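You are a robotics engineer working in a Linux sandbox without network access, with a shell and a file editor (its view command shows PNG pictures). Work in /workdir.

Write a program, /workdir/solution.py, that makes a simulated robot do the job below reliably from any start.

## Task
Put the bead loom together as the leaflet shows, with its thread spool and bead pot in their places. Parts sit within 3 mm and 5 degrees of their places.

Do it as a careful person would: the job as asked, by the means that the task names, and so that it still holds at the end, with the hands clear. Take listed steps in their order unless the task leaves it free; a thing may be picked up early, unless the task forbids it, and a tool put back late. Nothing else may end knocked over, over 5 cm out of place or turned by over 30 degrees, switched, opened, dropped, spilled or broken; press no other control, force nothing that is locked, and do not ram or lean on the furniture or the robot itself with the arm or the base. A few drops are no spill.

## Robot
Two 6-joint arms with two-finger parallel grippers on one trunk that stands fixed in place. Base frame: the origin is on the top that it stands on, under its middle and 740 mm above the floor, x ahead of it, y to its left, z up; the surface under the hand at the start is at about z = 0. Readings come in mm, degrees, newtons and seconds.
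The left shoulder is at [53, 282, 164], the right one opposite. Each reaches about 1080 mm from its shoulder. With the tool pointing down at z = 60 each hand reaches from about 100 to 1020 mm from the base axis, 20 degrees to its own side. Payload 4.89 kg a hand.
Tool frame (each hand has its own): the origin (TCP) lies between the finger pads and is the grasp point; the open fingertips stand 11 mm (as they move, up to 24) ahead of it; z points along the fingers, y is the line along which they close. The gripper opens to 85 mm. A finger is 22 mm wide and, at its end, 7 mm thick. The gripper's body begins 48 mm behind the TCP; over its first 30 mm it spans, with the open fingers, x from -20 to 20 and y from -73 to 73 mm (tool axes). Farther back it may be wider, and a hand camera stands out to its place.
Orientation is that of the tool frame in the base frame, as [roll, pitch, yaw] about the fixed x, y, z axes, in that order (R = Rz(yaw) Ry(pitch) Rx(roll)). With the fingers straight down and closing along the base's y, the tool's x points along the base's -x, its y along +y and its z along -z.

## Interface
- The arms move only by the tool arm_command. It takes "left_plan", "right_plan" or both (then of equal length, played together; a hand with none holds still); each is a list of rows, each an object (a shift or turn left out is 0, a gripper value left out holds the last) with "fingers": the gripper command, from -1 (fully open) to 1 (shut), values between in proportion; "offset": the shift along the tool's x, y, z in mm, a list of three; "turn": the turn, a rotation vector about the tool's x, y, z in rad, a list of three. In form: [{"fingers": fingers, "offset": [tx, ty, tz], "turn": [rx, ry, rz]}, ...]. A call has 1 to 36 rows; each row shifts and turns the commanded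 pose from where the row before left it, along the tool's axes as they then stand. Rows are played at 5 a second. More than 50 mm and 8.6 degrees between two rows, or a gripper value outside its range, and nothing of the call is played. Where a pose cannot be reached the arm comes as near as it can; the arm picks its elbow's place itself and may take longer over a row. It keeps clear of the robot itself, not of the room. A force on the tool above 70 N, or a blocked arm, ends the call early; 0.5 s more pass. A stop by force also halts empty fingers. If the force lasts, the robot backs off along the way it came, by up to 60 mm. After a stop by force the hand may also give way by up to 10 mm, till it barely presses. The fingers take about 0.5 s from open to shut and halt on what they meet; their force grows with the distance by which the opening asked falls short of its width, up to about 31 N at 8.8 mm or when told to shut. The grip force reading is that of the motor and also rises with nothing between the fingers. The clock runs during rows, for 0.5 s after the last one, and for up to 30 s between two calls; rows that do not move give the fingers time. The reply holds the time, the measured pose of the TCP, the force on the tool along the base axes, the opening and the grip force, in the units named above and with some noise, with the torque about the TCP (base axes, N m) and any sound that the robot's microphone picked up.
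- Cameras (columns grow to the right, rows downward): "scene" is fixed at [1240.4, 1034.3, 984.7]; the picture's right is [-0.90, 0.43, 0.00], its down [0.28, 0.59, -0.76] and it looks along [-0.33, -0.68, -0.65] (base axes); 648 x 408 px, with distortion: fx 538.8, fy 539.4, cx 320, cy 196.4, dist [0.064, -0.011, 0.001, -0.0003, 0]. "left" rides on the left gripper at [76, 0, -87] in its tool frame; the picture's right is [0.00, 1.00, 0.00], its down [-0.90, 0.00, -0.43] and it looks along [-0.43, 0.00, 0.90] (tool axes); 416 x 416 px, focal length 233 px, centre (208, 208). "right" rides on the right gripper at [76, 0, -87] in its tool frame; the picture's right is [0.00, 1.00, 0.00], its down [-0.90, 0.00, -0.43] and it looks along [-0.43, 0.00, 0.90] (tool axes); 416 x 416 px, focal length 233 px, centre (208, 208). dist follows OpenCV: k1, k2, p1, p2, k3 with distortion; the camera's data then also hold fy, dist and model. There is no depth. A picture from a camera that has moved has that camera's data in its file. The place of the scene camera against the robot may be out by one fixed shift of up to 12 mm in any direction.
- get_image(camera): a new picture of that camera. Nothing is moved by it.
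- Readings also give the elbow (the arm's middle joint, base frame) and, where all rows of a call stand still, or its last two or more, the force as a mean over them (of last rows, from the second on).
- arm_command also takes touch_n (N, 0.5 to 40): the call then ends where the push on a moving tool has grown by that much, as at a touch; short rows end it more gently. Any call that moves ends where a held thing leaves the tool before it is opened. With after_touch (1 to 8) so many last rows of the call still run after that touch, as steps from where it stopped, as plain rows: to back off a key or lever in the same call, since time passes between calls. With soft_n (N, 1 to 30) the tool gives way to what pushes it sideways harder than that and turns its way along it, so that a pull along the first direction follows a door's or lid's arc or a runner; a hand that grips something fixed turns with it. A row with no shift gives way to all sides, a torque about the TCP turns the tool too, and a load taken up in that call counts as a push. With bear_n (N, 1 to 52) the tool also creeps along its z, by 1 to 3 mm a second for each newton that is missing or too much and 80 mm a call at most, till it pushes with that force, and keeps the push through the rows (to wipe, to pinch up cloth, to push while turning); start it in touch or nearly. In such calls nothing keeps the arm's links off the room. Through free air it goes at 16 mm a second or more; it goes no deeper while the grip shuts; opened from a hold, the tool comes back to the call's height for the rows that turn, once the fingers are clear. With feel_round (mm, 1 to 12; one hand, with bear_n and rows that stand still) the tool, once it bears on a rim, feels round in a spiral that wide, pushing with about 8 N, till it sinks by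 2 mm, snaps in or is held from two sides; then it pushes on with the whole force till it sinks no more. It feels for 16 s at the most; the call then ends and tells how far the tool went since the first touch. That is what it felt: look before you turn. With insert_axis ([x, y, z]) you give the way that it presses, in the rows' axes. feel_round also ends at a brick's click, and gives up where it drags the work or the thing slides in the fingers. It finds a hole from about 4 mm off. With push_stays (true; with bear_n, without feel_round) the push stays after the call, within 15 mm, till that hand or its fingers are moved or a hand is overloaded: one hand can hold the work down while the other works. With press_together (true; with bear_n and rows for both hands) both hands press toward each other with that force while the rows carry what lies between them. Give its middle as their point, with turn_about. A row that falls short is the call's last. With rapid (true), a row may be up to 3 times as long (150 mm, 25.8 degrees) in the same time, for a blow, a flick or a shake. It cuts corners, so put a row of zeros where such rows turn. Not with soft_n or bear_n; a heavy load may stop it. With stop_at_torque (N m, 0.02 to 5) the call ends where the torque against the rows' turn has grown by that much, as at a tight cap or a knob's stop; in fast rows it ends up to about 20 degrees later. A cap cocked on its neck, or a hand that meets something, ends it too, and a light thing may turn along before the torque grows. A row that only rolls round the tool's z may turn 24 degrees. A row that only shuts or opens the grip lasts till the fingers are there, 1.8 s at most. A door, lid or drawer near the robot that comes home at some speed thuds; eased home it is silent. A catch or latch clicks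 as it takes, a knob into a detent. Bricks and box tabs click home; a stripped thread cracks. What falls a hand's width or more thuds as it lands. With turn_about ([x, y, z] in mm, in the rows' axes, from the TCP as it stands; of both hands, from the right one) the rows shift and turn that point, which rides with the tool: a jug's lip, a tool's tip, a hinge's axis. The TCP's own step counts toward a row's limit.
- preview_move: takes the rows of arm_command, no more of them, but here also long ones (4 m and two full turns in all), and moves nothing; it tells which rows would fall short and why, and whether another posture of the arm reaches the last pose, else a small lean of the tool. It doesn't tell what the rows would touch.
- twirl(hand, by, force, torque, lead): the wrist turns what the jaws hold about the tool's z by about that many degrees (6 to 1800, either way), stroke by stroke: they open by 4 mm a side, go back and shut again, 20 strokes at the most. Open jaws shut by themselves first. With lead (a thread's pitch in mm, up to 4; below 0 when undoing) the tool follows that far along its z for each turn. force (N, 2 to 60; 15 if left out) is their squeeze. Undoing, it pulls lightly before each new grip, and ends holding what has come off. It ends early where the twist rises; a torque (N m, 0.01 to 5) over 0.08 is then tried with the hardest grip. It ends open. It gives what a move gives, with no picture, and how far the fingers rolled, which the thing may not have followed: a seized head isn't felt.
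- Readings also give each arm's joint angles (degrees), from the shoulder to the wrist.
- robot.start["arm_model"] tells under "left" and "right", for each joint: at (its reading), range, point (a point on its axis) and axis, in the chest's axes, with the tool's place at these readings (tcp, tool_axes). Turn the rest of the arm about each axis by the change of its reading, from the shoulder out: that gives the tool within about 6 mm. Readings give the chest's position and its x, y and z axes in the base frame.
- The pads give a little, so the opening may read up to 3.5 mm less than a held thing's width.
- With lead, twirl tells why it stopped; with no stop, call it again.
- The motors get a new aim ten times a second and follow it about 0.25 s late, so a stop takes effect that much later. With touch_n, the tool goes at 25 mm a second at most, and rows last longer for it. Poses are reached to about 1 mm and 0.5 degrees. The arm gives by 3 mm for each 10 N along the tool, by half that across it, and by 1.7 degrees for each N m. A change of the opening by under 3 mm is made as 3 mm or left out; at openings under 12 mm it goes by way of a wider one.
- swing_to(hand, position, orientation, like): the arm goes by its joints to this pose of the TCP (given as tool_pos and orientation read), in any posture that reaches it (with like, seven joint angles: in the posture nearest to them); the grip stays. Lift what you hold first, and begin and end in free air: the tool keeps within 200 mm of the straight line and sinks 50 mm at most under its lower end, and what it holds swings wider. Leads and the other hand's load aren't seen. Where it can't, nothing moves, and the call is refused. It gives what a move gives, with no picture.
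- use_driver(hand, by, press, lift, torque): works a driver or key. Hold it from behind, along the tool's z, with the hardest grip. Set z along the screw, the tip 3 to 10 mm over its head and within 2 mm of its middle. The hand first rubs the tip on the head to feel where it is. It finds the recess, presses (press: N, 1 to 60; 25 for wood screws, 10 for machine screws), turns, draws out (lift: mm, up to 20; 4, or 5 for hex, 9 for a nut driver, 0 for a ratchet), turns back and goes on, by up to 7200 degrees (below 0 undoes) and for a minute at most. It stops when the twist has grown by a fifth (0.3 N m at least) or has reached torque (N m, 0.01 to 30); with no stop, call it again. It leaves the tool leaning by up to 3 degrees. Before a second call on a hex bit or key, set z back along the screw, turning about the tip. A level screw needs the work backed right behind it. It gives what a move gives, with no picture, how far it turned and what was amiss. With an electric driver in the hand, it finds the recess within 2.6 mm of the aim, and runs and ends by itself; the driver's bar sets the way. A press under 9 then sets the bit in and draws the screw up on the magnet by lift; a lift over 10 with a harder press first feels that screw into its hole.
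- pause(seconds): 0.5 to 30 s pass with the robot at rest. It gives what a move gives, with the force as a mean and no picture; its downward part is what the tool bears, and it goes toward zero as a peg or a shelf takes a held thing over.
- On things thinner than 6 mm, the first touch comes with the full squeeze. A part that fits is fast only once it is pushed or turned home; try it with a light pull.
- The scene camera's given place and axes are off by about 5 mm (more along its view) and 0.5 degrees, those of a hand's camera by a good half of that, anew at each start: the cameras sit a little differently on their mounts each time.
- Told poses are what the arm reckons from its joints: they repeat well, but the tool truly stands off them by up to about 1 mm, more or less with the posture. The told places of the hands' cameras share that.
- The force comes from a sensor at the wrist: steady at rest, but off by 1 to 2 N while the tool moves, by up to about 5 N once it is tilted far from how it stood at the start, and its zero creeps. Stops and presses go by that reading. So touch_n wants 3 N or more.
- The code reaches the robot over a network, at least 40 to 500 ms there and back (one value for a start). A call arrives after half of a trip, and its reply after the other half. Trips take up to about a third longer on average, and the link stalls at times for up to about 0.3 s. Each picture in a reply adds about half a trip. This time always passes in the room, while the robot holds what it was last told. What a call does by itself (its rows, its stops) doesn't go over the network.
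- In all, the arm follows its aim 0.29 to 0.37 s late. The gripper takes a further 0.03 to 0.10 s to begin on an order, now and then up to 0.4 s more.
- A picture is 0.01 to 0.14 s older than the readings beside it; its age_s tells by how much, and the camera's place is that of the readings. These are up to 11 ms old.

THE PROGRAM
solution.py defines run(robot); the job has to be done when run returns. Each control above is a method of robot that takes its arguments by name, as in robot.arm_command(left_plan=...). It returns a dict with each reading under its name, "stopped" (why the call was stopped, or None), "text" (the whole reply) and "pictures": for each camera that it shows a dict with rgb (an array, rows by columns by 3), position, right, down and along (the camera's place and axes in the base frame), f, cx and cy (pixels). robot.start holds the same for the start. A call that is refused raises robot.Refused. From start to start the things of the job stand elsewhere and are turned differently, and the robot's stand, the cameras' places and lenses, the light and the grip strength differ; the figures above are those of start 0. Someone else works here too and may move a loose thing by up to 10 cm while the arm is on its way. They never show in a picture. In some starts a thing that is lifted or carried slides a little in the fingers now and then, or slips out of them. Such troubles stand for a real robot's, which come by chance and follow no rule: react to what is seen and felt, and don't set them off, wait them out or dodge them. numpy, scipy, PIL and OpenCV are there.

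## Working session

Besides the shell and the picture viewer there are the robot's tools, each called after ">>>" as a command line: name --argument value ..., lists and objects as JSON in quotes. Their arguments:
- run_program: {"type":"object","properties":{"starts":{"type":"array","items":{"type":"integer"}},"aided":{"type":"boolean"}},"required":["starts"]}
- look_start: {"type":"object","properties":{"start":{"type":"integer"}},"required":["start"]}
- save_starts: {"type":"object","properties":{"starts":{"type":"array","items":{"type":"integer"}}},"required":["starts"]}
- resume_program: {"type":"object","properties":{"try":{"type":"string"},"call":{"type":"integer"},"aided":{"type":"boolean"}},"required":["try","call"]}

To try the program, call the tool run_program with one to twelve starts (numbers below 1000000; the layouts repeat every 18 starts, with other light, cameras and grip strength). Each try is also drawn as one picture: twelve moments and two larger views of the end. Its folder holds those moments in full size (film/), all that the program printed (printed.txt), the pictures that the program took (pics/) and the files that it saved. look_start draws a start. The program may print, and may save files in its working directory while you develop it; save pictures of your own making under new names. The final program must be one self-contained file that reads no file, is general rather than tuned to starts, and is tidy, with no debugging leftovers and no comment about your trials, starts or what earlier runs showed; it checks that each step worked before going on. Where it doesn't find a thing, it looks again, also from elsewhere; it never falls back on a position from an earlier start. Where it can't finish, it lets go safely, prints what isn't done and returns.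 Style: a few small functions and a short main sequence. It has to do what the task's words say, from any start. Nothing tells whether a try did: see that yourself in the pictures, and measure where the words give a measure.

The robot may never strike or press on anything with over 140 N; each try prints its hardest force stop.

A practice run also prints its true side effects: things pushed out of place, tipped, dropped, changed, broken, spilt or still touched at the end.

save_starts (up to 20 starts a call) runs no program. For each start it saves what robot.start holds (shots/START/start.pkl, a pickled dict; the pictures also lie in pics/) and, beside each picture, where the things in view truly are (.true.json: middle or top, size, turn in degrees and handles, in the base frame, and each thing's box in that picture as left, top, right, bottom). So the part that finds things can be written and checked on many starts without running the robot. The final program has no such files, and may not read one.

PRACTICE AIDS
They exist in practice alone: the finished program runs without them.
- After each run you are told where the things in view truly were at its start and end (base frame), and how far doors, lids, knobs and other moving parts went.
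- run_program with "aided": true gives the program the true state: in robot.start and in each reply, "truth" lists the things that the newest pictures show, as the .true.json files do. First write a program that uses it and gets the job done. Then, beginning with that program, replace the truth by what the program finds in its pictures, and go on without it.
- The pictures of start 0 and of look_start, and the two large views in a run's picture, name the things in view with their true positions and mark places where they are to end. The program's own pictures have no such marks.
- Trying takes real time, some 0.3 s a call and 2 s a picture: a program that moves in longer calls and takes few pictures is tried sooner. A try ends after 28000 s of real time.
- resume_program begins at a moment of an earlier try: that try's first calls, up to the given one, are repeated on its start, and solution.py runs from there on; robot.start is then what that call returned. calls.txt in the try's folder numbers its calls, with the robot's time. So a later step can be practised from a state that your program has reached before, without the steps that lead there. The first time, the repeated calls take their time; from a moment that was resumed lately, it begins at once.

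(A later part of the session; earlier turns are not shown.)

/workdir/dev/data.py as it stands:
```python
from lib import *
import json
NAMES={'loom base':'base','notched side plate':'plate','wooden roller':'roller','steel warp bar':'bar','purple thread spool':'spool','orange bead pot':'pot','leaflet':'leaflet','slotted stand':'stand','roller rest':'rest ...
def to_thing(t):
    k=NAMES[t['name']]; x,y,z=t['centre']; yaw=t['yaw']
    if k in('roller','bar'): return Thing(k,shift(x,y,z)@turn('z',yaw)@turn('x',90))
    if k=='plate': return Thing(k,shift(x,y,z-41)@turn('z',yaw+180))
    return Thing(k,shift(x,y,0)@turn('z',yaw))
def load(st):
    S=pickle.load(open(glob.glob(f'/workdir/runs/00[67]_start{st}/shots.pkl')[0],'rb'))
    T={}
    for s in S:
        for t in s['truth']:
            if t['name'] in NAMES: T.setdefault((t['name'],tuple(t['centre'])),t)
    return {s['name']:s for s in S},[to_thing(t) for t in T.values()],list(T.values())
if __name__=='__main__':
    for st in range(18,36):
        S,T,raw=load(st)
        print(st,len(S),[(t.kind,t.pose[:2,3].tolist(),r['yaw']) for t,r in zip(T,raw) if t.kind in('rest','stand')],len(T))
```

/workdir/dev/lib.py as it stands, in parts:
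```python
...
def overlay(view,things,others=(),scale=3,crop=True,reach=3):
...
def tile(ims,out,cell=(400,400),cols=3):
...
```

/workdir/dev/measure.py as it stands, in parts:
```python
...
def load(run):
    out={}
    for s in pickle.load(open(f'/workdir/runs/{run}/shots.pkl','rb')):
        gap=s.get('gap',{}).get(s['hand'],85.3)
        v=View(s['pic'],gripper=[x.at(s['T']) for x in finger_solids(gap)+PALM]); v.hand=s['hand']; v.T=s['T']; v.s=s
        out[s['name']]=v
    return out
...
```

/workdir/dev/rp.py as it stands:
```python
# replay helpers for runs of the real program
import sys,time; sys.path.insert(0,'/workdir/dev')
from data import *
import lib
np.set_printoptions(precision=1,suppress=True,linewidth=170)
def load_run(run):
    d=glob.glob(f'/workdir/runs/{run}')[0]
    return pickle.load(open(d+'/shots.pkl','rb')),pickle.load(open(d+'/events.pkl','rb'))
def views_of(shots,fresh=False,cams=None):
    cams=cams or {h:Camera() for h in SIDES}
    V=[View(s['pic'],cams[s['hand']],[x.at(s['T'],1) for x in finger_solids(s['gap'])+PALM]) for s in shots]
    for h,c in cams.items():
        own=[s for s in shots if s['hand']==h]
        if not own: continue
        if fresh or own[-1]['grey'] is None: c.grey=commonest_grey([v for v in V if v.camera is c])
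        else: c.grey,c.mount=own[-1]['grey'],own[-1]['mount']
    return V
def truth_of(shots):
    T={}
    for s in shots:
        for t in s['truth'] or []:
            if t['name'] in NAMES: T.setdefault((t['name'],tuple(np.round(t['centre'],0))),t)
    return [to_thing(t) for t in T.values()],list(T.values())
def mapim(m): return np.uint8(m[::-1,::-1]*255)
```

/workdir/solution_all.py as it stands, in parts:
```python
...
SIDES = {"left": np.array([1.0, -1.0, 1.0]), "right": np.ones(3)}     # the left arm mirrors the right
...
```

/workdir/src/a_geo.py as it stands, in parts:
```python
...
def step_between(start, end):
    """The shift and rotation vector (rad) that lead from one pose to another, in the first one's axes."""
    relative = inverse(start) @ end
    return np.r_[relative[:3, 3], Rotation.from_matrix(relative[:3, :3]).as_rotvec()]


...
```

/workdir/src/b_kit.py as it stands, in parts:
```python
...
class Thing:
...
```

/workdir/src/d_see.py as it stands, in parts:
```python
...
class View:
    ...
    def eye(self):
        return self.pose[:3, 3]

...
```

```bash
cd /workdir; grep -E "AUDIT|PLAN|SETBACK|height" runs/014_start66/log.txt | cut -c1-260
```

```text
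  90 AUDIT survey base:-0.4,0.5,0.0/0.2 leaflet:-0.3,1.4,0.0/-0.0 leaflet:-0.9,0.3,0.0/0.1 rest:-0.1,0.1,0.0/-0.2 stand:0.4,0.6,-0.5/-0.1 plate:0.1,1.1,-0.0/-0.1 plate:-0.4,0.8,-0.0/-0.1 plate:0.2,0.4,-0.0/-0.1 plate:-0.3,1.1,-0.0/-0.1 spool:-0.0,0.6,-0.0/0.0 
  92 ==== PLAN plate ('right', np.float64(0.3), array([ 889.1, -317.9,    5. ]), array([756.2, -38.4,   8. ]), array([-0.,  0., -1.]), array([ 0.,  0., -1.])) []
 102 AUDIT before grip plate:0.4,1.0,-0.0/0.1
 112 AUDIT aiming plate:-1.1,-0.1,2.8/-0.1t2 base:-0.3,2.9,0.0/0.1
 114 AUDIT aiming plate:-0.7,0.3,-2.7/-0.0 base:-0.3,2.5,0.0/0.0
 128 height -1.5
 130 AUDIT released plate:-0.2,2.4,-0.0/-0.7
 132 ==== PLAN plate ('right', np.float64(0.3), array([ 908.8, -276.3,    5. ]), array([836.5, -42.5,   8. ]), array([-0.,  0., -1.]), array([ 0.,  0., -1.])) []
 135 AUDIT before grip plate:-0.2,0.7,-0.0/-0.0
 148 AUDIT aiming plate:-1.3,0.3,0.2/0.2 base:-0.8,0.9,0.0/0.3
 151 AUDIT aiming plate:-0.6,0.5,-3.2/0.2 base:-0.9,0.8,0.0/0.4
 155 height -2.9
 156 AUDIT released plate:-0.6,0.8,-0.0/0.4
 159 ==== PLAN plate ('right', np.float64(2.5), array([ 947.7, -192.9,    5. ]), array([770.7, 185.8,   8. ]), array([ 0.3, -0.1, -0.9]), array([ 0. ,  0.3, -0.9])) []
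 162 AUDIT before grip plate:-0.7,1.2,-0.0/-0.0
 181 AUDIT aiming plate:-0.9,-0.1,1.2/0.4 base:-0.3,1.7,0.0/0.4
 183 AUDIT aiming plate:-1.2,0.2,1.1/0.4 base:-0.7,1.7,0.0/0.3
 189 height 0.9
 191 AUDIT released plate:-0.0,2.2,-0.0/0.3
 193 ==== PLAN plate ('right', np.float64(4.1), array([ 927.8, -234.4,    5. ]), array([854.7, 180.3,   8. ]), array([ 0.6, -0.3, -0.8]), array([ 0.1,  0.6, -0.8])) [('right', array([ 405. , -447.5]))]
 196 AUDIT before pinch leaflet:-0.3,1.4,0.0/-0.0
 208 AUDIT shoved leaflet:-13.9,10.1,0.0/-7.0!!
 210 ==== PLAN plate ('right', np.float64(4.1), array([ 927.8, -234.4,    5. ]), array([854.7, 180.3,   8. ]), array([ 0.6, -0.3, -0.8]), array([ 0.1,  0.6, -0.8])) []
 218 AUDIT before grip plate:0.5,0.8,-0.0/-0.0
 236 AUDIT aiming plate:-0.5,-0.3,1.3/0.3t3 base:-1.3,2.1,0.0/0.0
 238 AUDIT aiming plate:-0.3,-0.7,0.7/0.2t3 base:-1.1,2.2,0.0/0.1
 254 height 4.6
 256 AUDIT released plate:-0.3,7.5,-5.0/-0.7t10!!
 259 ==== PLAN spool ('right', np.float64(0.0), array([ 751. , -194.4,    0. ]), array([799.7,  37.4,  20. ]), array([ 0., -0., -1.]), array([ 0., -0., -1.])) []
 263 AUDIT before grip spool:-0.6,1.6,-0.0/0.0
 273 AUDIT aiming spool:0.7,-0.9,-1.3/0.0 base:-0.2,2.3,0.0/-0.6
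 276 AUDIT aiming spool:0.5,-0.6,-1.1/0.0 base:-0.2,2.1,0.0/-0.6
 284 height -1.1
 286 AUDIT released spool:-0.4,0.7,-0.0/0.0
 288 ==== PLAN pot ('left', np.float64(2.4), array([741.8, 323.7,   0. ]), array([805.4, 110.5,  12. ]), array([-0.2,  0. , -1. ]), array([-0.2, -0. , -1. ])) []
 296 AUDIT before grip pot:-0.7,0.1,-0.5/0.0
 298 SETBACK the fingers did not shut on the pot
 350 AUDIT survey base:-0.6,0.5,0.0/0.5 leaflet:0.1,1.5,0.0/-0.7 leaflet:-1.1,0.5,0.0/-0.1 rest:-0.5,0.4,0.0/-0.2 stand:-0.6,1.2,-0.5/0.1 plate:-0.3,1.2,-0.0/0.5 plate:-0.6,0.6,-0.0/0.5 plate:-0.5,0.7,0.4/0.6t10 plate:-0.6,0.5,-0.0/0.5 spool:-0.4,-0.3,0.0/0.0 
 353 ==== PLAN plate ('left', np.float64(0.1), array([852.9, 183. ,  14. ]), array([853.1, 181.9,   8. ]), array([-0.,  0., -1.]), array([-0. , -0.2, -1. ])) []
 363 AUDIT before grip plate:-0.2,-0.3,2.6/0.3t10
 370 AUDIT aiming plate:-0.4,-0.0,-2.0/0.3 base:-0.9,1.2,0.0/0.4
 373 AUDIT aiming plate:-0.6,0.6,3.6/0.3 base:-0.8,1.3,0.0/0.4
 392 height 7.0
 396 AUDIT aiming plate:-0.3,-0.1,-14.0/-0.2t12!! base:-1.0,1.3,0.0/0.0
 398 AUDIT aiming plate:0.1,0.1,0.8/-0.2t11 base:-1.0,1.2,0.0/0.0
 417 height 6.6
 421 AUDIT aiming plate:-0.7,-0.2,1.0/0.5t12 base:-0.8,0.8,0.0/-0.0
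 424 AUDIT aiming plate:-0.4,0.2,1.0/0.9t12 base:-0.9,0.9,0.0/-0.0
 443 height 6.1
 450 AUDIT aiming plate:-0.1,-0.1,-0.6/0.0t24
 452 AUDIT aiming plate:0.0,-0.2,-0.4/0.1t24
 454 height 12.3
 456 SETBACK the plate does not go in
 516 AUDIT survey base:-0.7,0.3,0.0/-0.1 leaflet:0.2,1.5,0.0/-0.5 leaflet:-1.6,-0.1,0.0/0.0 rest:-0.3,0.8,0.0/-0.2 stand:-0.4,1.2,-0.5/0.1 plate:0.2,1.0,-0.0/-0.1 plate:0.1,0.9,-0.0/-0.1 plate:-0.1,0.5,0.1/0.6 plate:-0.6,0.8,-0.0/-0.1 spool:-1.0,0.4,0.0/0.0 po
 519 ==== PLAN plate ('left', np.float64(0.0), array([851.2, 196.4,  20.2]), array([844.4, 189.7,   8. ]), array([ 0.,  0., -1.]), array([-0., -0., -1.])) []
 531 AUDIT before grip plate:-0.1,0.4,0.4/0.6
 538 AUDIT aiming plate:-0.2,-0.1,0.9/0.7 base:-0.8,-1.0,0.0/-0.1
 541 AUDIT aiming plate:-0.2,0.1,0.9/0.1 base:-0.7,-0.8,0.0/-0.2
 564 height 0.9
 567 AUDIT released plate:-0.4,-0.6,-0.0/0.0
 569 ==== PLAN pot ('left', np.float64(0.7), array([749.2, 412.8,   0. ]), array([795.7, 109.6,  12. ]), array([-0.2, -0.1, -1. ]), array([-0.2, -0. , -1. ])) []
 571 AUDIT before grip pot:0.9,0.6,-0.5/0.0
 581 AUDIT aiming pot:0.9,1.8,-0.8/0.0 base:1.2,0.7,0.0/0.1
 584 AUDIT aiming pot:1.8,0.2,-18.9/0.0!! base:1.2,0.5,0.0/0.1
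 586 height -18.9
 589 AUDIT released pot:0.8,1.2,-0.5/0.0
 591 ==== PLAN roller ('left', np.float64(1.3), array([895.1, 500.6,  11.5]), array([801.3, 200.1,  56. ]), array([ 0.,  0., -1.]), array([ 0., -0., -1.])) []
 595 AUDIT before grip roller:-0.3,-0.8,0.5/0.5
 602 AUDIT aiming roller:1.8,0.9,-0.3/0.5 base:0.6,0.1,0.0/0.1
 605 AUDIT aiming roller:1.3,0.5,-6.2/-0.2!! base:0.4,0.0,0.0/-0.1
 608 height -5.0
 611 AUDIT released roller:0.8,0.6,-0.0/0.2
 614 ==== PLAN roller ('left', np.float64(2.9), array([996.1, 140.2,  11.5]), array([788.5, -52.1,  56. ]), array([ 0.3, -0.2, -0.9]), array([ 0.3,  0.1, -0.9])) [('left', array([403.1, 604.9]))]
 617 AUDIT before pinch leaflet:-1.6,-0.1,0.0/0.0
 629 AUDIT shoved leaflet:1.3,-0.7,0.0/0.0
 631 ==== PLAN roller ('left', np.float64(2.9), array([996.1, 140.2,  11.5]), array([788.5, -52.1,  56. ]), array([ 0.3, -0.2, -0.9]), array([ 0.3,  0.1, -0.9])) []
 636 AUDIT before grip roller:-1.3,1.1,0.5/0.0
 649 AUDIT aiming roller:-1.6,0.6,0.4/0.0 base:-1.4,0.7,0.0/-0.0
 652 AUDIT aiming roller:-1.7,0.0,0.9/0.1 base:-1.3,0.6,0.0/0.1
 655 height 0.8
 657 AUDIT released roller:-1.6,0.3,-0.0/0.0
 660 ==== PLAN bar ('left', np.float64(3.7), array([800.4, 427.9,   6. ]), array([788. , -21.2,  82.5]), array([-0., -0., -1.]), array([ 0., -0., -1.])) []
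 664 AUDIT before grip bar:-0.6,-0.7,0.0/-0.2
 673 AUDIT aiming bar:2.6,0.1,-0.4/0.2 base:0.9,0.2,0.0/0.1
 675 AUDIT aiming bar:2.1,0.8,0.1/0.2 base:0.8,0.4,0.0/0.1
 678 height 0.2
 680 AUDIT released bar:1.9,0.7,-0.5/0.1
 683 ==== PLAN bar ('left', np.float64(4.8), array([742.3, 262.3,   6. ]), array([799.4, 169.5,  82.5]), array([ 0.2,  0. , -1. ]), array([ 0.2, -0. , -1. ])) []
 687 AUDIT before grip bar:0.3,0.4,0.0/0.1
 691 SETBACK the bar slipped out of the fingers
 732 AUDIT survey base:-0.4,0.2,0.0/0.0 leaflet:-0.5,1.5,0.0/-0.2 leaflet:-0.3,0.1,0.0/-0.1 rest:-0.1,0.5,0.0/-0.2 stand:-0.5,1.4,-0.5/0.1 plate:-0.1,0.6,-0.0/0.0 plate:-0.3,1.2,-0.0/0.0 plate:-0.6,0.9,-0.0/0.0 plate:-0.5,0.2,-0.0/0.0 spool:-0.2,0.3,0.0/0.0 po
 735 ==== PLAN bar ('left', np.float64(4.1), array([723.6, 261. ,   6. ]), array([798.6, 169.6,  82.5]), array([ 0.2,  0. , -1. ]), array([ 0.2, -0. , -1. ])) []
 743 AUDIT before grip bar:0.1,1.0,0.0/0.5
 752 AUDIT aiming bar:-0.0,0.2,-0.1/0.3 base:0.4,-0.2,0.0/0.1
 755 AUDIT aiming bar:0.1,0.2,0.4/0.3 base:0.4,0.2,0.0/0.1
 758 height 0.8
 760 AUDIT released bar:0.5,0.2,-0.5/0.1
 766 AUDIT before pinch leaflet:-0.3,0.1,0.0/-0.1
 777 AUDIT shoved leaflet:3.8,-2.3,0.0/-0.1
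 780 AUDIT before pinch leaflet:-0.5,1.5,0.0/-0.2
 790 AUDIT shoved leaflet:1.1,1.8,0.0/0.8
 819 AUDIT survey base:-0.5,0.5,0.0/0.0 leaflet:-0.4,1.8,0.0/0.4 leaflet:-0.9,0.7,0.0/0.5 rest:-0.5,0.5,0.0/-0.2 stand:-0.5,1.5,-0.5/0.1 plate:-0.3,0.9,-0.0/0.0 plate:-0.4,1.5,-0.0/0.0 plate:-0.8,1.2,-0.0/0.0 plate:-0.6,0.6,-0.0/0.0 spool:-0.4,0.6,0.0/0.0 pot:
```

View /workdir/runs/014_start66/film.png

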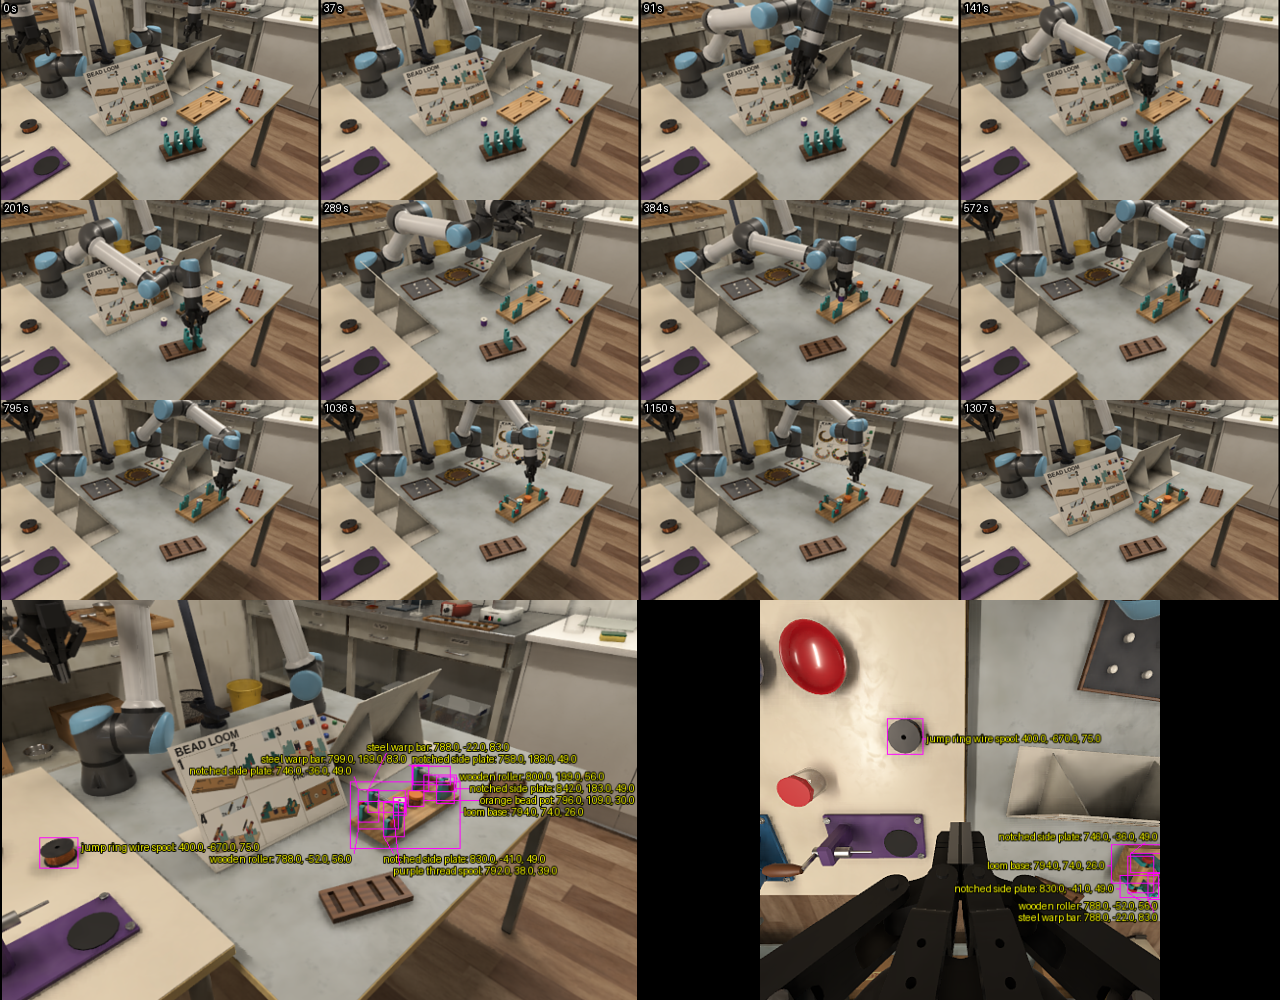

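```bash
cd /workdir; awk '($1>=110 && $1<=130)||($1>=232 && $1<=258) || ($1>=368 && $1<=400) || ($1>=536&&$1<=568)' runs/014_start66/log.txt | grep -v " fit " | cut -c1-250
```

```text
 111 right 117.4 5 {} [758.8 -22.5 112.5] 12.0 [0.0, 0.1, 0.1] 
 111 right 118.7 2 {'touch_n': 4} [757.5 -24.2 112.3] 12.0 [0.1, 0.3, -0.1] 
 112 shot 15
 112   held plate 0.91 -0.0
 112   locate base 0.89 [805.7  72.9   0.    0.    0.   86.1]
 112 AUDIT aiming plate:-1.1,-0.1,2.8/-0.1t2 base:-0.3,2.9,0.0/0.1
 114 right 121.7 7 {'touch_n': 4} [757.4 -20.   93.3] 12.0 [-0.3, 0.3, 0.0] 
 114 shot 16
 114   held plate 0.93 5.0
 114   locate base 0.99 [805.7  72.5   0.    0.    0.   86. ]
 114 AUDIT aiming plate:-0.7,0.3,-2.7/-0.0 base:-0.3,2.5,0.0/0.0
 116 right 125.0 9 {} [757.4 -21.9  94.4] 12.0 [-0.1, -0.1, -0.4] 
 117 right 126.8 20 {'touch_n': 4} [757.3 -21.7  90. ] 12.0 [-0.1, 0.1, 0.7] stopped in row 6 (right hand): the force on the tool changed by as much as was asked; the commanded pose now l
 128 right 141.3 2 {'bear_n': 10, 'feel_round': 4, 'insert_axis': [0.01745240643728351, 1.214306433183765e-16, 0.9998476951563914]} [754.5 -23.9  79.8] 12.0 [-0.2, 0.5, 1.7] stopped in row 2 (right hand): it sank and bears again, or is held from two 
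 128 height -1.5
 128 right 142.8 2 {} [754.5 -23.9  79.8] 26.0 [-0.3, -0.2, 0.5] 
 129 right 145.5 9 {} [754.9 -23.4 134.8] 26.0 [-0.2, -0.2, 0.1] 
 130 shot 17
 130   locate base 1.02 [803.8  72.6   0.    0.    0.   85.3]
 130   locate plate 1.06 [752.4 -38.8  10.4   0.    0.   85.4]
 130 AUDIT released plate:-0.2,2.4,-0.0/-0.7
 233 right 315.9 53 {} [846.  161.3 155.8] 12.0 [-0.1, 0.5, -0.3] 
 234 right 317.8 5 {} [854.2 163.9 101.3] 12.0 [-0.2, 0.4, -0.5] 
 235 right 319.1 2 {'touch_n': 4} [853.2 163.  102.6] 12.0 [-0.4, 0.5, -0.8] 
 235 shot 29
 235   held plate 1.01 -0.0
 236   locate base 0.91 [802.7  72.1   0.    0.    0.   85. ]
 236 AUDIT aiming plate:-0.5,-0.3,1.3/0.3t3 base:-1.3,2.1,0.0/0.0
 237 right 322.0 7 {'touch_n': 4} [852.6 163.7  83.1] 12.0 [-0.1, 0.3, -0.4] 
 237 shot 30
 238   held plate 1.01 0.0
 238   locate base 0.89 [802.9  72.2   0.    0.    0.   85.1]
 238 AUDIT aiming plate:-0.3,-0.7,0.7/0.2t3 base:-1.1,2.2,0.0/0.1
 239 right 324.2 2 {} [853.4 164.5  83.5] 12.0 [-0.2, 0.5, -0.4] 
 240 right 326.4 22 {'touch_n': 4} [853.7 164.   78. ] 12.0 [-0.3, 0.3, 0.6] stopped in row 7 (right hand): the force on the tool changed by as much as was asked; the commanded pose now l
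 254 right 343.1 2 {'bear_n': 10, 'feel_round': 4, 'insert_axis': [-0.6374239897486897, -0.0013447986189168426, 0.7705120692173075]} [851.8 156.   70.9] 12.0 [-0.1, 0.9, 1.4] stopped in row 2 (right hand): it sank and bears again, or is held from two
 254 height 4.6
 255 right 344.6 2 {} [851.7 155.9  70.6] 26.0 [-0.3, 0.4, -0.2] 
 256 right 347.2 9 {} [849.1 120.9 112.5] 26.5 [-0.3, 0.5, -0.2] 
 256 shot 31
 256   locate base 0.93 [802.7  73.3   0.    0.    0.   85.3]
 256   locate plate 1.1 [853.5 178.2   7.6   0.    0.  -94.7]
 256 AUDIT released plate:-0.3,7.5,-5.0/-0.7t10!!
 369 left 544.8 5 {} [853.1 176.3 105.8] 12.0 [-1.0, 0.0, -0.7] 
 370 left 546.1 2 {'touch_n': 4} [852.4 175.4 105.3] 12.0 [-1.0, 0.2, -0.2] 
 370 shot 52
 370   held plate 0.92 5.0
 370   locate base 1.0 [802.1  74.2   0.    0.    0.   85.4]
 370 AUDIT aiming plate:-0.4,-0.0,-2.0/0.3 base:-0.9,1.2,0.0/0.4
 372 left 548.9 6 {'touch_n': 4} [852.9 177.1  90.9] 12.0 [-0.8, 0.2, 0.2] 
 372 shot 53
 373   held plate 0.93 -0.0
 373   locate base 0.95 [802.2  74.3   0.    0.    0.   85.4]
 373 AUDIT aiming plate:-0.6,0.6,3.6/0.3 base:-0.8,1.3,0.0/0.4
 374 left 552.0 7 {} [852.8 177.1  90.8] 12.0 [-1.2, 0.2, -0.5] 
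 376 left 554.1 24 {'touch_n': 4} [852.9 177.2  83.7] 12.0 [-1.1, 0.1, 0.2] stopped in row 7 (left hand): the force on the tool changed by as much as was asked; the commanded pose now li
 392 left 571.5 2 {'bear_n': 10, 'feel_round': 4, 'insert_axis': [-0.1547103862994681, -0.001724314378096406, 0.9879583610208451]} [850.5 176.6  75.9] 12.0 [-3.4, 0.8, 10.4] 
 392 height 7.0
 394 left 573.6 6 {} [850.5 177.1  83.6] 12.0 [-1.0, 0.0, -1.0] 
 395 left 576.1 8 {'touch_n': 4} [852.5 176.9 105.2] 12.0 [-0.9, 0.0, -0.7] 
 396 shot 54
 396   held plate 0.7 15.0
 396   locate base 0.98 [800.   75.3   0.    0.    0.   86. ]
 396 AUDIT aiming plate:-0.3,-0.1,-14.0/-0.2t12!! base:-1.0,1.3,0.0/0.0
 397 left 578.7 5 {'touch_n': 4} [849.7 178.2 102. ] 12.0 [-1.1, -0.5, -0.6] 
 398 shot 55
 398   held plate 0.62 0.0
 398   locate base 0.98 [800.   75.2   0.    0.    0.   86. ]
 398 AUDIT aiming plate:0.1,0.1,0.8/-0.2t11 base:-1.0,1.2,0.0/0.0
 399 left 581.4 5 {} [849.6 178.4 102. ] 12.0 [-1.2, 0.1, 0.1] 
 536 left 765.9 2 {} [843.7 180.9 106. ] 12.0 [-0.2, 0.4, 0.0] 
 537 left 767.2 2 {'touch_n': 4} [844.5 181.9 105.4] 12.0 [-0.6, 0.3, 0.0] 
 537 shot 75
 537   held plate 0.96 -0.0
 538   locate base 0.89 [798.2  78.    0.    0.    0.   87.9]
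 538 AUDIT aiming plate:-0.2,-0.1,0.9/0.7 base:-0.8,-1.0,0.0/-0.1
 540 left 770.8 7 {'touch_n': 4} [843.7 181.   86.4] 12.0 [-1.0, 0.8, -0.2] 
 540 shot 76
 540   held plate 0.96 -0.0
 541   locate base 0.85 [798.3  78.2   0.    0.    0.   87.8]
 541 AUDIT aiming plate:-0.2,0.1,0.9/0.1 base:-0.7,-0.8,0.0/-0.2
 542 left 774.1 7 {} [844.8 180.7  86.2] 12.0 [-0.7, -0.2, 0.2] 
 544 left 776.3 22 {'touch_n': 4} [844.7 181.2  80.3] 12.0 [-1.0, 1.4, -0.7] stopped in row 7 (left hand): the force on the tool changed by as much as was asked; the commanded pose now li
 564 left 794.5 2 {'bear_n': 10, 'feel_round': 4, 'insert_axis': [0.02268733357278136, 1.196959198423997e-16, 0.9997426093226985]} [840.4 177.   70.7] 12.0 [2.1, -9.6, 8.4] 
 564 height 0.9
 565 left 796.4 2 {} [840.5 176.7  70.6] 26.0 [-0.8, 0.3, 0.0] 
 566 left 799.1 9 {} [839.3 182.5 120.7] 26.0 [-0.8, 0.2, -0.3] 
 566 shot 77
 566   locate base 0.98 [793.9  73.7   0.    0.    0.   87. ]
 567   locate plate 1.04 [841.6 184.9   9.5   0.    0.  -92.8]
 567 AUDIT released plate:-0.4,-0.6,-0.0/0.0
```

```bash
cd /workdir; grep -h -E "height" runs/01[0-3]_*/log.txt | awk '{print $3}' | sort -n | uniq -c | awk '{printf "%s:%s ",$2,$1}'
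```

```text
-8.399656147451836:1 -7.599990805081395:1 -7.500538217617205:1 -5.38:1 -3.15:1 -2.86:1 -2.7341703006770253:1 -1.5980113561420524:1 -1.46:1 -1.2722033693626429:1 -1.0875240550976741:1 -1.03:1 -0.8416903210997262:1 -0.7612147222877859:1 -0.67:1 -0.5993328640319504:1 -0.5556692153235048:1 -0.53:1 -0.41:1 -0.4000583390494583:1 -0.37339806811058907:1 -0.31679705776456046:1 -0.300146486666236:1 -0.19976862022734565:1 -0.19925720892661047:1 -0.1899291686232054:1 -0.12138734807054163:1 -0.10862264317463399:1 -0.10027543329245958:1 -0.09890492781077143:1 -0.01855854286523595:1 -0.0001948155490296699:1 0.0:1 0.006666210833337516:1 0.008157477418684778:1 0.05:1 0.06612879461788168:1 0.07:1 0.09:1 0.09637905720383344:1 0.09919926478661978:1 0.1028534022350911:1 0.108613685414376:1 0.13:1 0.14:1 0.16156153683041552:1 0.18600106911297587:1 0.20199182735916565:1 0.22293686182540995:1 0.25154452776634173:1 0.2686649359105999:1 0.2703685959672839:1 0.3113872310136969:1 0.3889089759709279:1 0.4000135958429354:1 0.40797543598843333:1 0.46205110144698835:1 0.5210117314787936:1 0.5222681365699913:1 0.5963472097376723:1 0.5993638469375355:1 0.6819270218797087:1 0.7054601603918726:1 0.7793452684891111:1 0.7995067451592099:1 0.841944668528356:1 1.:1 1.0286270671206417:1 1.03:1 1.14:1 1.18:1 1.2:1 1.3704380161899667:1 1.3958281617132542:1 1.4966346424541968:1 1.52:1 1.609587017972773:1 1.6988084756999058:1 1.8077903438897778:1 2.0952852414060033:1 2.100102959945163:1 2.1008630965921213:1 2.18:1 2.198026863872869:1 2.2875470750108065:1 2.497366064251594:1 2.5598089760639766:1 2.56:1 2.6847620833335384:1 2.719804422050643:1 2.9274149551445987:1 3.08:1 3.7890732961319245:1 3.8729355141567527:1 4.0027514184385655:1 8.399999999999963:1 9.46418564509763:1 9.59764285772765:1 9.59993611744217:1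 10.00876031925418:1 10.087078173642432:1 10.401904844397329:1 10.449895926826443:1 10.453069600436898:1 10.60009321255211:1 10.677629143911538:1 10.804747622066913:1 10.813510899495078:1 11.400561078356617:1 11.404787793650371:1 11.970507748321808:1 13.10070059569253:1 15.301085231041617:1 15.75788639858159:1 16.198724303719246:1 16.402152990509947:1 19.95023744529479:1 26.835758868266502:1 30.300430757298344:1 33.944624273398134:1 
```

```bash
cd /workdir; for r in 013_start66 013_start67 014_start66; do echo == $r; grep -E "AUDIT aiming|height|feel_round|PLAN" runs/$r/log.txt | sed -e "s/{'bear_n.*}/FEEL/" -e 's/np.float64//' -e 's/array//g'| awk '/PLAN/{p=($4=="plate")} p' | cut -c1-170; done | head -90
```

```text
== 013_start66
  84 ==== PLAN plate ('right', (0.3), ([ 889. , -317.9,    5. ]), ([756.2, -38.4,   8. ]), ([-0.,  0., -1.]), ([ 0.,  0., -1.])) []
 106 AUDIT aiming plate:-1.1,-0.3,0.5/-0.0 base:-0.4,0.6,0.0/0.2
 108 AUDIT aiming plate:-0.9,-0.2,0.5/-0.1 base:-0.5,0.7,0.0/0.3
 113 right 128.8 2 FEEL [758.2 -24.3  76.6] 12.0 [-0.4, -0.6, 1.3] stopped in row 2 (right hand): it sank and bears again, or is held from two sides; the commanded pose i
 113 height 0.7054601603918726
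 118 ==== PLAN plate ('right', (0.3), ([ 909.6, -276.8,    5. ]), ([839.1, -44.4,   8. ]), ([-0.,  0., -1.]), ([ 0.,  0., -1.])) []
 132 AUDIT aiming plate:-1.0,-0.1,0.3/0.3 base:-0.8,0.4,0.0/0.1
 134 AUDIT aiming plate:-0.6,-0.5,0.7/0.1 base:-0.8,0.5,0.0/0.1
 137 height 0.108613685414376
 142 ==== PLAN plate ('right', (2.5), ([ 948.3, -193.2,    5. ]), ([770.8, 185. ,   8. ]), ([ 0.3, -0.1, -0.9]), ([ 0. ,  0.3, -0.9])) []
 163 AUDIT aiming plate:-0.6,1.4,-0.1/-0.0 base:-0.8,2.1,0.0/0.1
 165 AUDIT aiming plate:-0.4,0.8,-0.3/0.0 base:-0.7,1.8,0.0/0.1
 181 right 232.9 2 FEEL [761.2 166.2  75.5] 12.0 [-1.2, -8.5, 7.5] 
 181 height -0.1899291686232054
 200 ==== PLAN plate ('right', (0.3), ([ 927.8, -234.4,    5. ]), ([ 780., -390.,    0.]), ([ 0.2, -0.1, -1. ]), ([ 0.2, -0.1, -1. ])) []
 217 AUDIT aiming plate:-2.2,1.7,0.7/-0.0
 219 AUDIT aiming plate:-2.2,1.9,1.5/-0.1
 222 height 2.2875470750108065
 228 ==== PLAN plate ('right', (6.7), ([ 777.8, -389.7,    4.5]), ([846.7, 181.8,   8. ]), ([-0.1, -0.5, -0.9]), ([ 0.5, -0. , -0.9])) [('left', ([403.1, 495.5])), ('righ
 252 ==== PLAN plate ('right', (6.7), ([ 777.8, -389.7,    4.5]), ([846.7, 181.8,   8. ]), ([-0.1, -0.5, -0.9]), ([ 0.5, -0. , -0.9])) [('right', ([ 413.1, -407.9]))]
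 272 ==== PLAN plate ('right', (6.8), ([ 777.8, -389.7,    4.5]), ([846.7, 181.8,   8. ]), ([-0.1, -0.5, -0.9]), ([ 0.5, -0. , -0.9])) []
 291 AUDIT aiming plate:-4.9,1.4,1.4/-0.3!! base:-3.4,1.2,0.0/-0.5
 294 AUDIT aiming plate:-3.9,1.4,1.8/-0.7t2 base:-3.7,1.4,0.0/-0.6
 303 right 411.4 2 FEEL [836.2 180.9  64.3] 60.1 [-0.4, 1.9, 0.0] stopped in row 2 (right hand): it sank and bears again, or is held from two sides; the commanded pose is
 303 height 1.3704380161899667
== 013_start67
 230 ==== PLAN plate ('right', (0.3), ([ 817. , -387.2,    5. ]), ([ 746.7, -138.7,    8. ]), ([-0.,  0., -1.]), ([ 0.,  0., -1.])) []
 258 AUDIT aiming plate:-0.2,-0.4,0.2/0.2 base:-0.8,-1.5,0.0/-0.5 MISSING ['leaflet']
 260 AUDIT aiming plate:-1.0,-1.2,-0.3/0.2 base:1.5,-1.4,0.0/-0.5 MISSING ['leaflet']
 267 right 290.5 2 FEEL [ 762.5 -137.8   77.2] 12.1 [-0.1, -0.6, 1.2] stopped in row 2 (right hand): it sank and bears again, or is held from two sides; the commanded pos
 267 height 0.16156153683041552
 270 ==== PLAN plate ('right', (0.3), ([ 834.8, -343. ,    5. ]), ([743.3, -53.8,   8. ]), ([-0.,  0., -1.]), ([ 0.,  0., -1.])) []
 289 AUDIT aiming plate:-0.6,-1.3,-0.7/0.3 base:-1.0,-1.8,0.0/-0.4 MISSING ['leaflet']
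 291 AUDIT aiming plate:-1.4,-0.9,-0.5/0.2 base:-1.1,-1.8,0.0/-0.4 MISSING ['leaflet']
 295 height -0.01855854286523595
 298 ==== PLAN plate ('right', (1.5), ([ 867. , -256.5,    5. ]), ([ 969.2, -132.4,    8. ]), ([ 0.3, -0.1, -0.9]), ([ 0.3,  0. , -0.9])) []
 310 AUDIT aiming plate:-2.2,-1.1,1.3/-0.2 base:-1.3,-1.4,0.0/-0.4 MISSING ['leaflet']
 313 AUDIT aiming plate:-2.6,-1.0,-3.5/-0.2 base:-1.3,-1.5,0.0/-0.3 MISSING ['leaflet']
 316 height -2.7341703006770253
 319 ==== PLAN plate ('right', (4.1), ([ 847.8, -299.4,    5. ]), ([966.1, -48.8,   8. ]), ([ 0.5, -0.2, -0.9]), ([ 0.5,  0. , -0.9])) []
 335 AUDIT aiming plate:-1.6,-1.3,1.0/-0.4 base:-1.8,-1.4,0.0/-0.4 MISSING ['leaflet']
 337 AUDIT aiming plate:-2.4,-1.1,1.5/-0.4 base:-1.7,-1.2,0.0/-0.3 MISSING ['leaflet']
 341 height 2.100102959945163
== 014_start66
  92 ==== PLAN plate ('right', (0.3), ([ 889.1, -317.9,    5. ]), ([756.2, -38.4,   8. ]), ([-0.,  0., -1.]), ([ 0.,  0., -1.])) []
 112 AUDIT aiming plate:-1.1,-0.1,2.8/-0.1t2 base:-0.3,2.9,0.0/0.1
 114 AUDIT aiming plate:-0.7,0.3,-2.7/-0.0 base:-0.3,2.5,0.0/0.0
 128 right 141.3 2 FEEL [754.5 -23.9  79.8] 12.0 [-0.2, 0.5, 1.7] stopped in row 2 (right hand): it sank and bears again, or is held from two sides; the commanded pose is
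 128 height -1.5
 132 ==== PLAN plate ('right', (0.3), ([ 908.8, -276.3,    5. ]), ([836.5, -42.5,   8. ]), ([-0.,  0., -1.]), ([ 0.,  0., -1.])) []
 148 AUDIT aiming plate:-1.3,0.3,0.2/0.2 base:-0.8,0.9,0.0/0.3
 151 AUDIT aiming plate:-0.6,0.5,-3.2/0.2 base:-0.9,0.8,0.0/0.4
 155 height -2.9
 159 ==== PLAN plate ('right', (2.5), ([ 947.7, -192.9,    5. ]), ([770.7, 185.8,   8. ]), ([ 0.3, -0.1, -0.9]), ([ 0. ,  0.3, -0.9])) []
 181 AUDIT aiming plate:-0.9,-0.1,1.2/0.4 base:-0.3,1.7,0.0/0.4
 183 AUDIT aiming plate:-1.2,0.2,1.1/0.4 base:-0.7,1.7,0.0/0.3
 189 right 235.4 2 FEEL [769.2 165.8  76.4] 12.0 [0.2, 0.3, 1.0] stopped in row 2 (right hand): it sank and bears again, or is held from two sides; the commanded pose is 
 189 height 0.9
 193 ==== PLAN plate ('right', (4.1), ([ 927.8, -234.4,    5. ]), ([854.7, 180.3,   8. ]), ([ 0.6, -0.3, -0.8]), ([ 0.1,  0.6, -0.8])) [('right', ([ 405. , -447.5]))]
 210 ==== PLAN plate ('right', (4.1), ([ 927.8, -234.4,    5. ]), ([854.7, 180.3,   8. ]), ([ 0.6, -0.3, -0.8]), ([ 0.1,  0.6, -0.8])) []
 236 AUDIT aiming plate:-0.5,-0.3,1.3/0.3t3 base:-1.3,2.1,0.0/0.0
 238 AUDIT aiming plate:-0.3,-0.7,0.7/0.2t3 base:-1.1,2.2,0.0/0.1
 254 right 343.1 2 FEEL [851.8 156.   70.9] 12.0 [-0.1, 0.9, 1.4] stopped in row 2 (right hand): it sank and bears again, or is held from two sides; the commanded pose is
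 254 height 4.6
 353 ==== PLAN plate ('left', (0.1), ([852.9, 183. ,  14. ]), ([853.1, 181.9,   8. ]), ([-0.,  0., -1.]), ([-0. , -0.2, -1. ])) []
 370 AUDIT aiming plate:-0.4,-0.0,-2.0/0.3 base:-0.9,1.2,0.0/0.4
 373 AUDIT aiming plate:-0.6,0.6,3.6/0.3 base:-0.8,1.3,0.0/0.4
 392 left 571.5 2 FEEL [850.5 176.6  75.9] 12.0 [-3.4, 0.8, 10.4] 
 392 height 7.0
 396 AUDIT aiming plate:-0.3,-0.1,-14.0/-0.2t12!! base:-1.0,1.3,0.0/0.0
 398 AUDIT aiming plate:0.1,0.1,0.8/-0.2t11 base:-1.0,1.2,0.0/0.0
 417 left 603.0 2 FEEL [848.8 182.4  75.7] 12.0 [-8.5, -2.9, 9.3] 
 417 height 6.6
 421 AUDIT aiming plate:-0.7,-0.2,1.0/0.5t12 base:-0.8,0.8,0.0/-0.0
 424 AUDIT aiming plate:-0.4,0.2,1.0/0.9t12 base:-0.9,0.9,0.0/-0.0
 443 left 632.8 2 FEEL [843.4 187.5  75.4] 12.0 [-10.0, -7.4, 11.2] 
 443 height 6.1
 450 AUDIT aiming plate:-0.1,-0.1,-0.6/0.0t24
 452 AUDIT aiming plate:0.0,-0.2,-0.4/0.1t24
 454 height 12.3
 519 ==== PLAN plate ('left', (0.0), ([851.2, 196.4,  20.2]), ([844.4, 189.7,   8. ]), ([ 0.,  0., -1.]), ([-0., -0., -1.])) []
 538 AUDIT aiming plate:-0.2,-0.1,0.9/0.7 base:-0.8,-1.0,0.0/-0.1
 541 AUDIT aiming plate:-0.2,0.1,0.9/0.1 base:-0.7,-0.8,0.0/-0.2
 564 left 794.5 2 FEEL [840.4 177.   70.7] 12.0 [2.1, -9.6, 8.4] 
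 564 height 0.9
```

```bash
cd /workdir; cat dev/b2.py | head -60; cat dev/lib.py | head -70; python3 - <<'E'
import pickle
S=pickle.load(open('runs/014_start66/shots.pkl','rb'))
print([t for t in S[16]['truth'] if t['name'] in('loom base','notched side plate')])
E
```

```text
import sys; sys.path.insert(0,'/workdir/dev')
from b1 import *
D=np.arange(-16,17,2.); out=[]
for n,s,v,t,O in cases(sys.argv[1].split(','),['held']):
    if s['gap']<3: continue
    rng=np.random.default_rng(n); se=Search(t,[v],O); r=[]
    sp=leeway((0,1.2,0),(0.4,0.8,0.4),s['T']); sp[:,2]=np.r_[1*UP,0,0,0]
    for d in D:
        m=Thing(t.kind,moved(t.pose,d*UP)); sh=fit({m:sp},[v],O)[m]
        r.append((sh,se.scores(m.pose[None])[0],m.middle[2]-t.middle[2],se.scores(moved(t.pose,d*UP)[None])[0]))
    out.append((n,t.kind,np.array(r)))
pickle.dump(out,open('/tmp/b2_%s.pkl'%sys.argv[2],'wb'))
import glob,pickle,os
_src=''.join(open(f).read() for f in sorted(glob.glob('/workdir/src/*.py')))
def note(*a): print(*a)
def audit(*a): pass
exec(compile(_src,'/workdir/solution_all.py','exec'))
open('/workdir/solution_all.py','w').write(_src)
def overlay(view,things,others=(),scale=3,crop=True,reach=3):
    im=cv2.resize(np.clip(view.rgb*(160/view.camera.grey),0,255).astype('u1')[:,:,::-1],None,fx=scale,fy=scale,interpolation=cv2.INTER_CUBIC)
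    allp=[]
    for t in things:
        e=visible_edges(t,view,others)
        if e is None: continue
        P,g,off,w=match_edges(e,t.pose,view,reach)
        px=(view.project(P)+.5)*scale-.5; allp.append(px)
        for p,o,ww in zip(px,off,w):
            c=(255,0,0) if ww<0.1 else (0,255,0) if abs(o)<0.7 else (0,0,255)
            cv2.circle(im,(int(round(p[0])),int(round(p[1]))),1,c,-1)
    if crop and allp:
        a=np.vstack(allp); lo=np.maximum(a.min(0)-25,0).astype(int); hi=(a.max(0)+25).astype(int)
        im=im[lo[1]:hi[1],lo[0]:hi[0]]
    return im
def tile(ims,out,cell=(400,400),cols=3):
    o=[]
    for im in ims:
        s=min(cell[0]/im.shape[1],cell[1]/im.shape[0])
        im=cv2.resize(im,None,fx=s,fy=s,interpolation=cv2.INTER_AREA if s<1 else cv2.INTER_LINEAR)[:cell[1],:cell[0]]
        c=np.zeros((cell[1],cell[0],3),'u1');c[:im.shape[0],:im.shape[1]]=im;o.append(c)
    while len(o)%cols:o.append(o[0]*0)
    cv2.imwrite(out,np.vstack([np.hstack(o[i:i+cols]) for i in range(0,len(o),cols)]))
[{'name': 'loom base', 'centre': [806.0, 70.0, 26.0], 'size': [310.0, 128.0, 52.0], 'yaw': 86.0, 'tilt': 0, 'foot_top_z': [0.0, 52.0]}, {'name': 'notched side plate', 'centre': [756.0, -36.0, 64.0], 'size': [60.0, 12.0, 82.0], 'yaw': -94.0, 'tilt': 1, 'foot_top_z': [22.0, 105.0]}, {'name': 'notched side plate', 'centre': [909.0, -277.0, 46.0], 'size': [60.0, 12.0, 82.0], 'yaw': -25.0, 'tilt': 0, 'foot_top_z': [5.0, 87.0]}, {'name': 'notched side plate', 'centre': [928.0, -235.0, 46.0], 'size': [60.0, 12.0, 82.0], 'yaw': -25.0, 'tilt': 0, 'foot_top_z': [5.0, 87.0]}, {'name': 'notched side plate', 'centre': [948.0, -194.0, 46.0], 'size': [60.0, 12.0, 82.0], 'yaw': -25.0, 'tilt': 0, 'foot_top_z': [5.0, 87.0]}]
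```

```bash
cd /workdir; export OMP_NUM_THREADS=1; cat > /tmp/a.py <<'E'
import sys; sys.path.insert(0,'/workdir/dev')
from rp import *
lib.note=lambda *a:None
for run in('013_start66','014_start66'):
    S,E=load_run(run)
    for h in SIDES:
        s=[s for s in S if s['hand']==h][-1]; st=step_between(np.eye(4),s['mount']); print(run,h,st[:3],np.degrees(st[3:]).round(2).tolist())
ims=[]
for e in [e for e in E if e['tag']=='aiming'][:8:2]+[e for e in E if e['tag']=='before grip'][:2]:
    k=e['shot']-1+(e['tag']=='aiming')
    e=[x for x in E if x['shot']==k+1][0]
    v=views_of(S[k:k+1])[0]; T=[Thing(*t) for t in e['things']]
    ims.append(overlay(v,[T[i] for i in e['which']],T,crop=False,reach=4))
tile(ims[:4],'/workdir/v/a.png',(760,760),2)
E
python3 /tmp/a.py
```

```text
013_start66 left [-1.4  0.7 -6.6] [0.01, 0.28, -0.18]
013_start66 right [ 0.3  0.3 -2.1] [0.14, -0.15, -0.05]
014_start66 left [-1.9  1.8 -6.3] [0.13, 0.31, -0.26]
014_start66 right [ 0.1  0.1 -0.2] [0.13, -0.05, 0.0]
```

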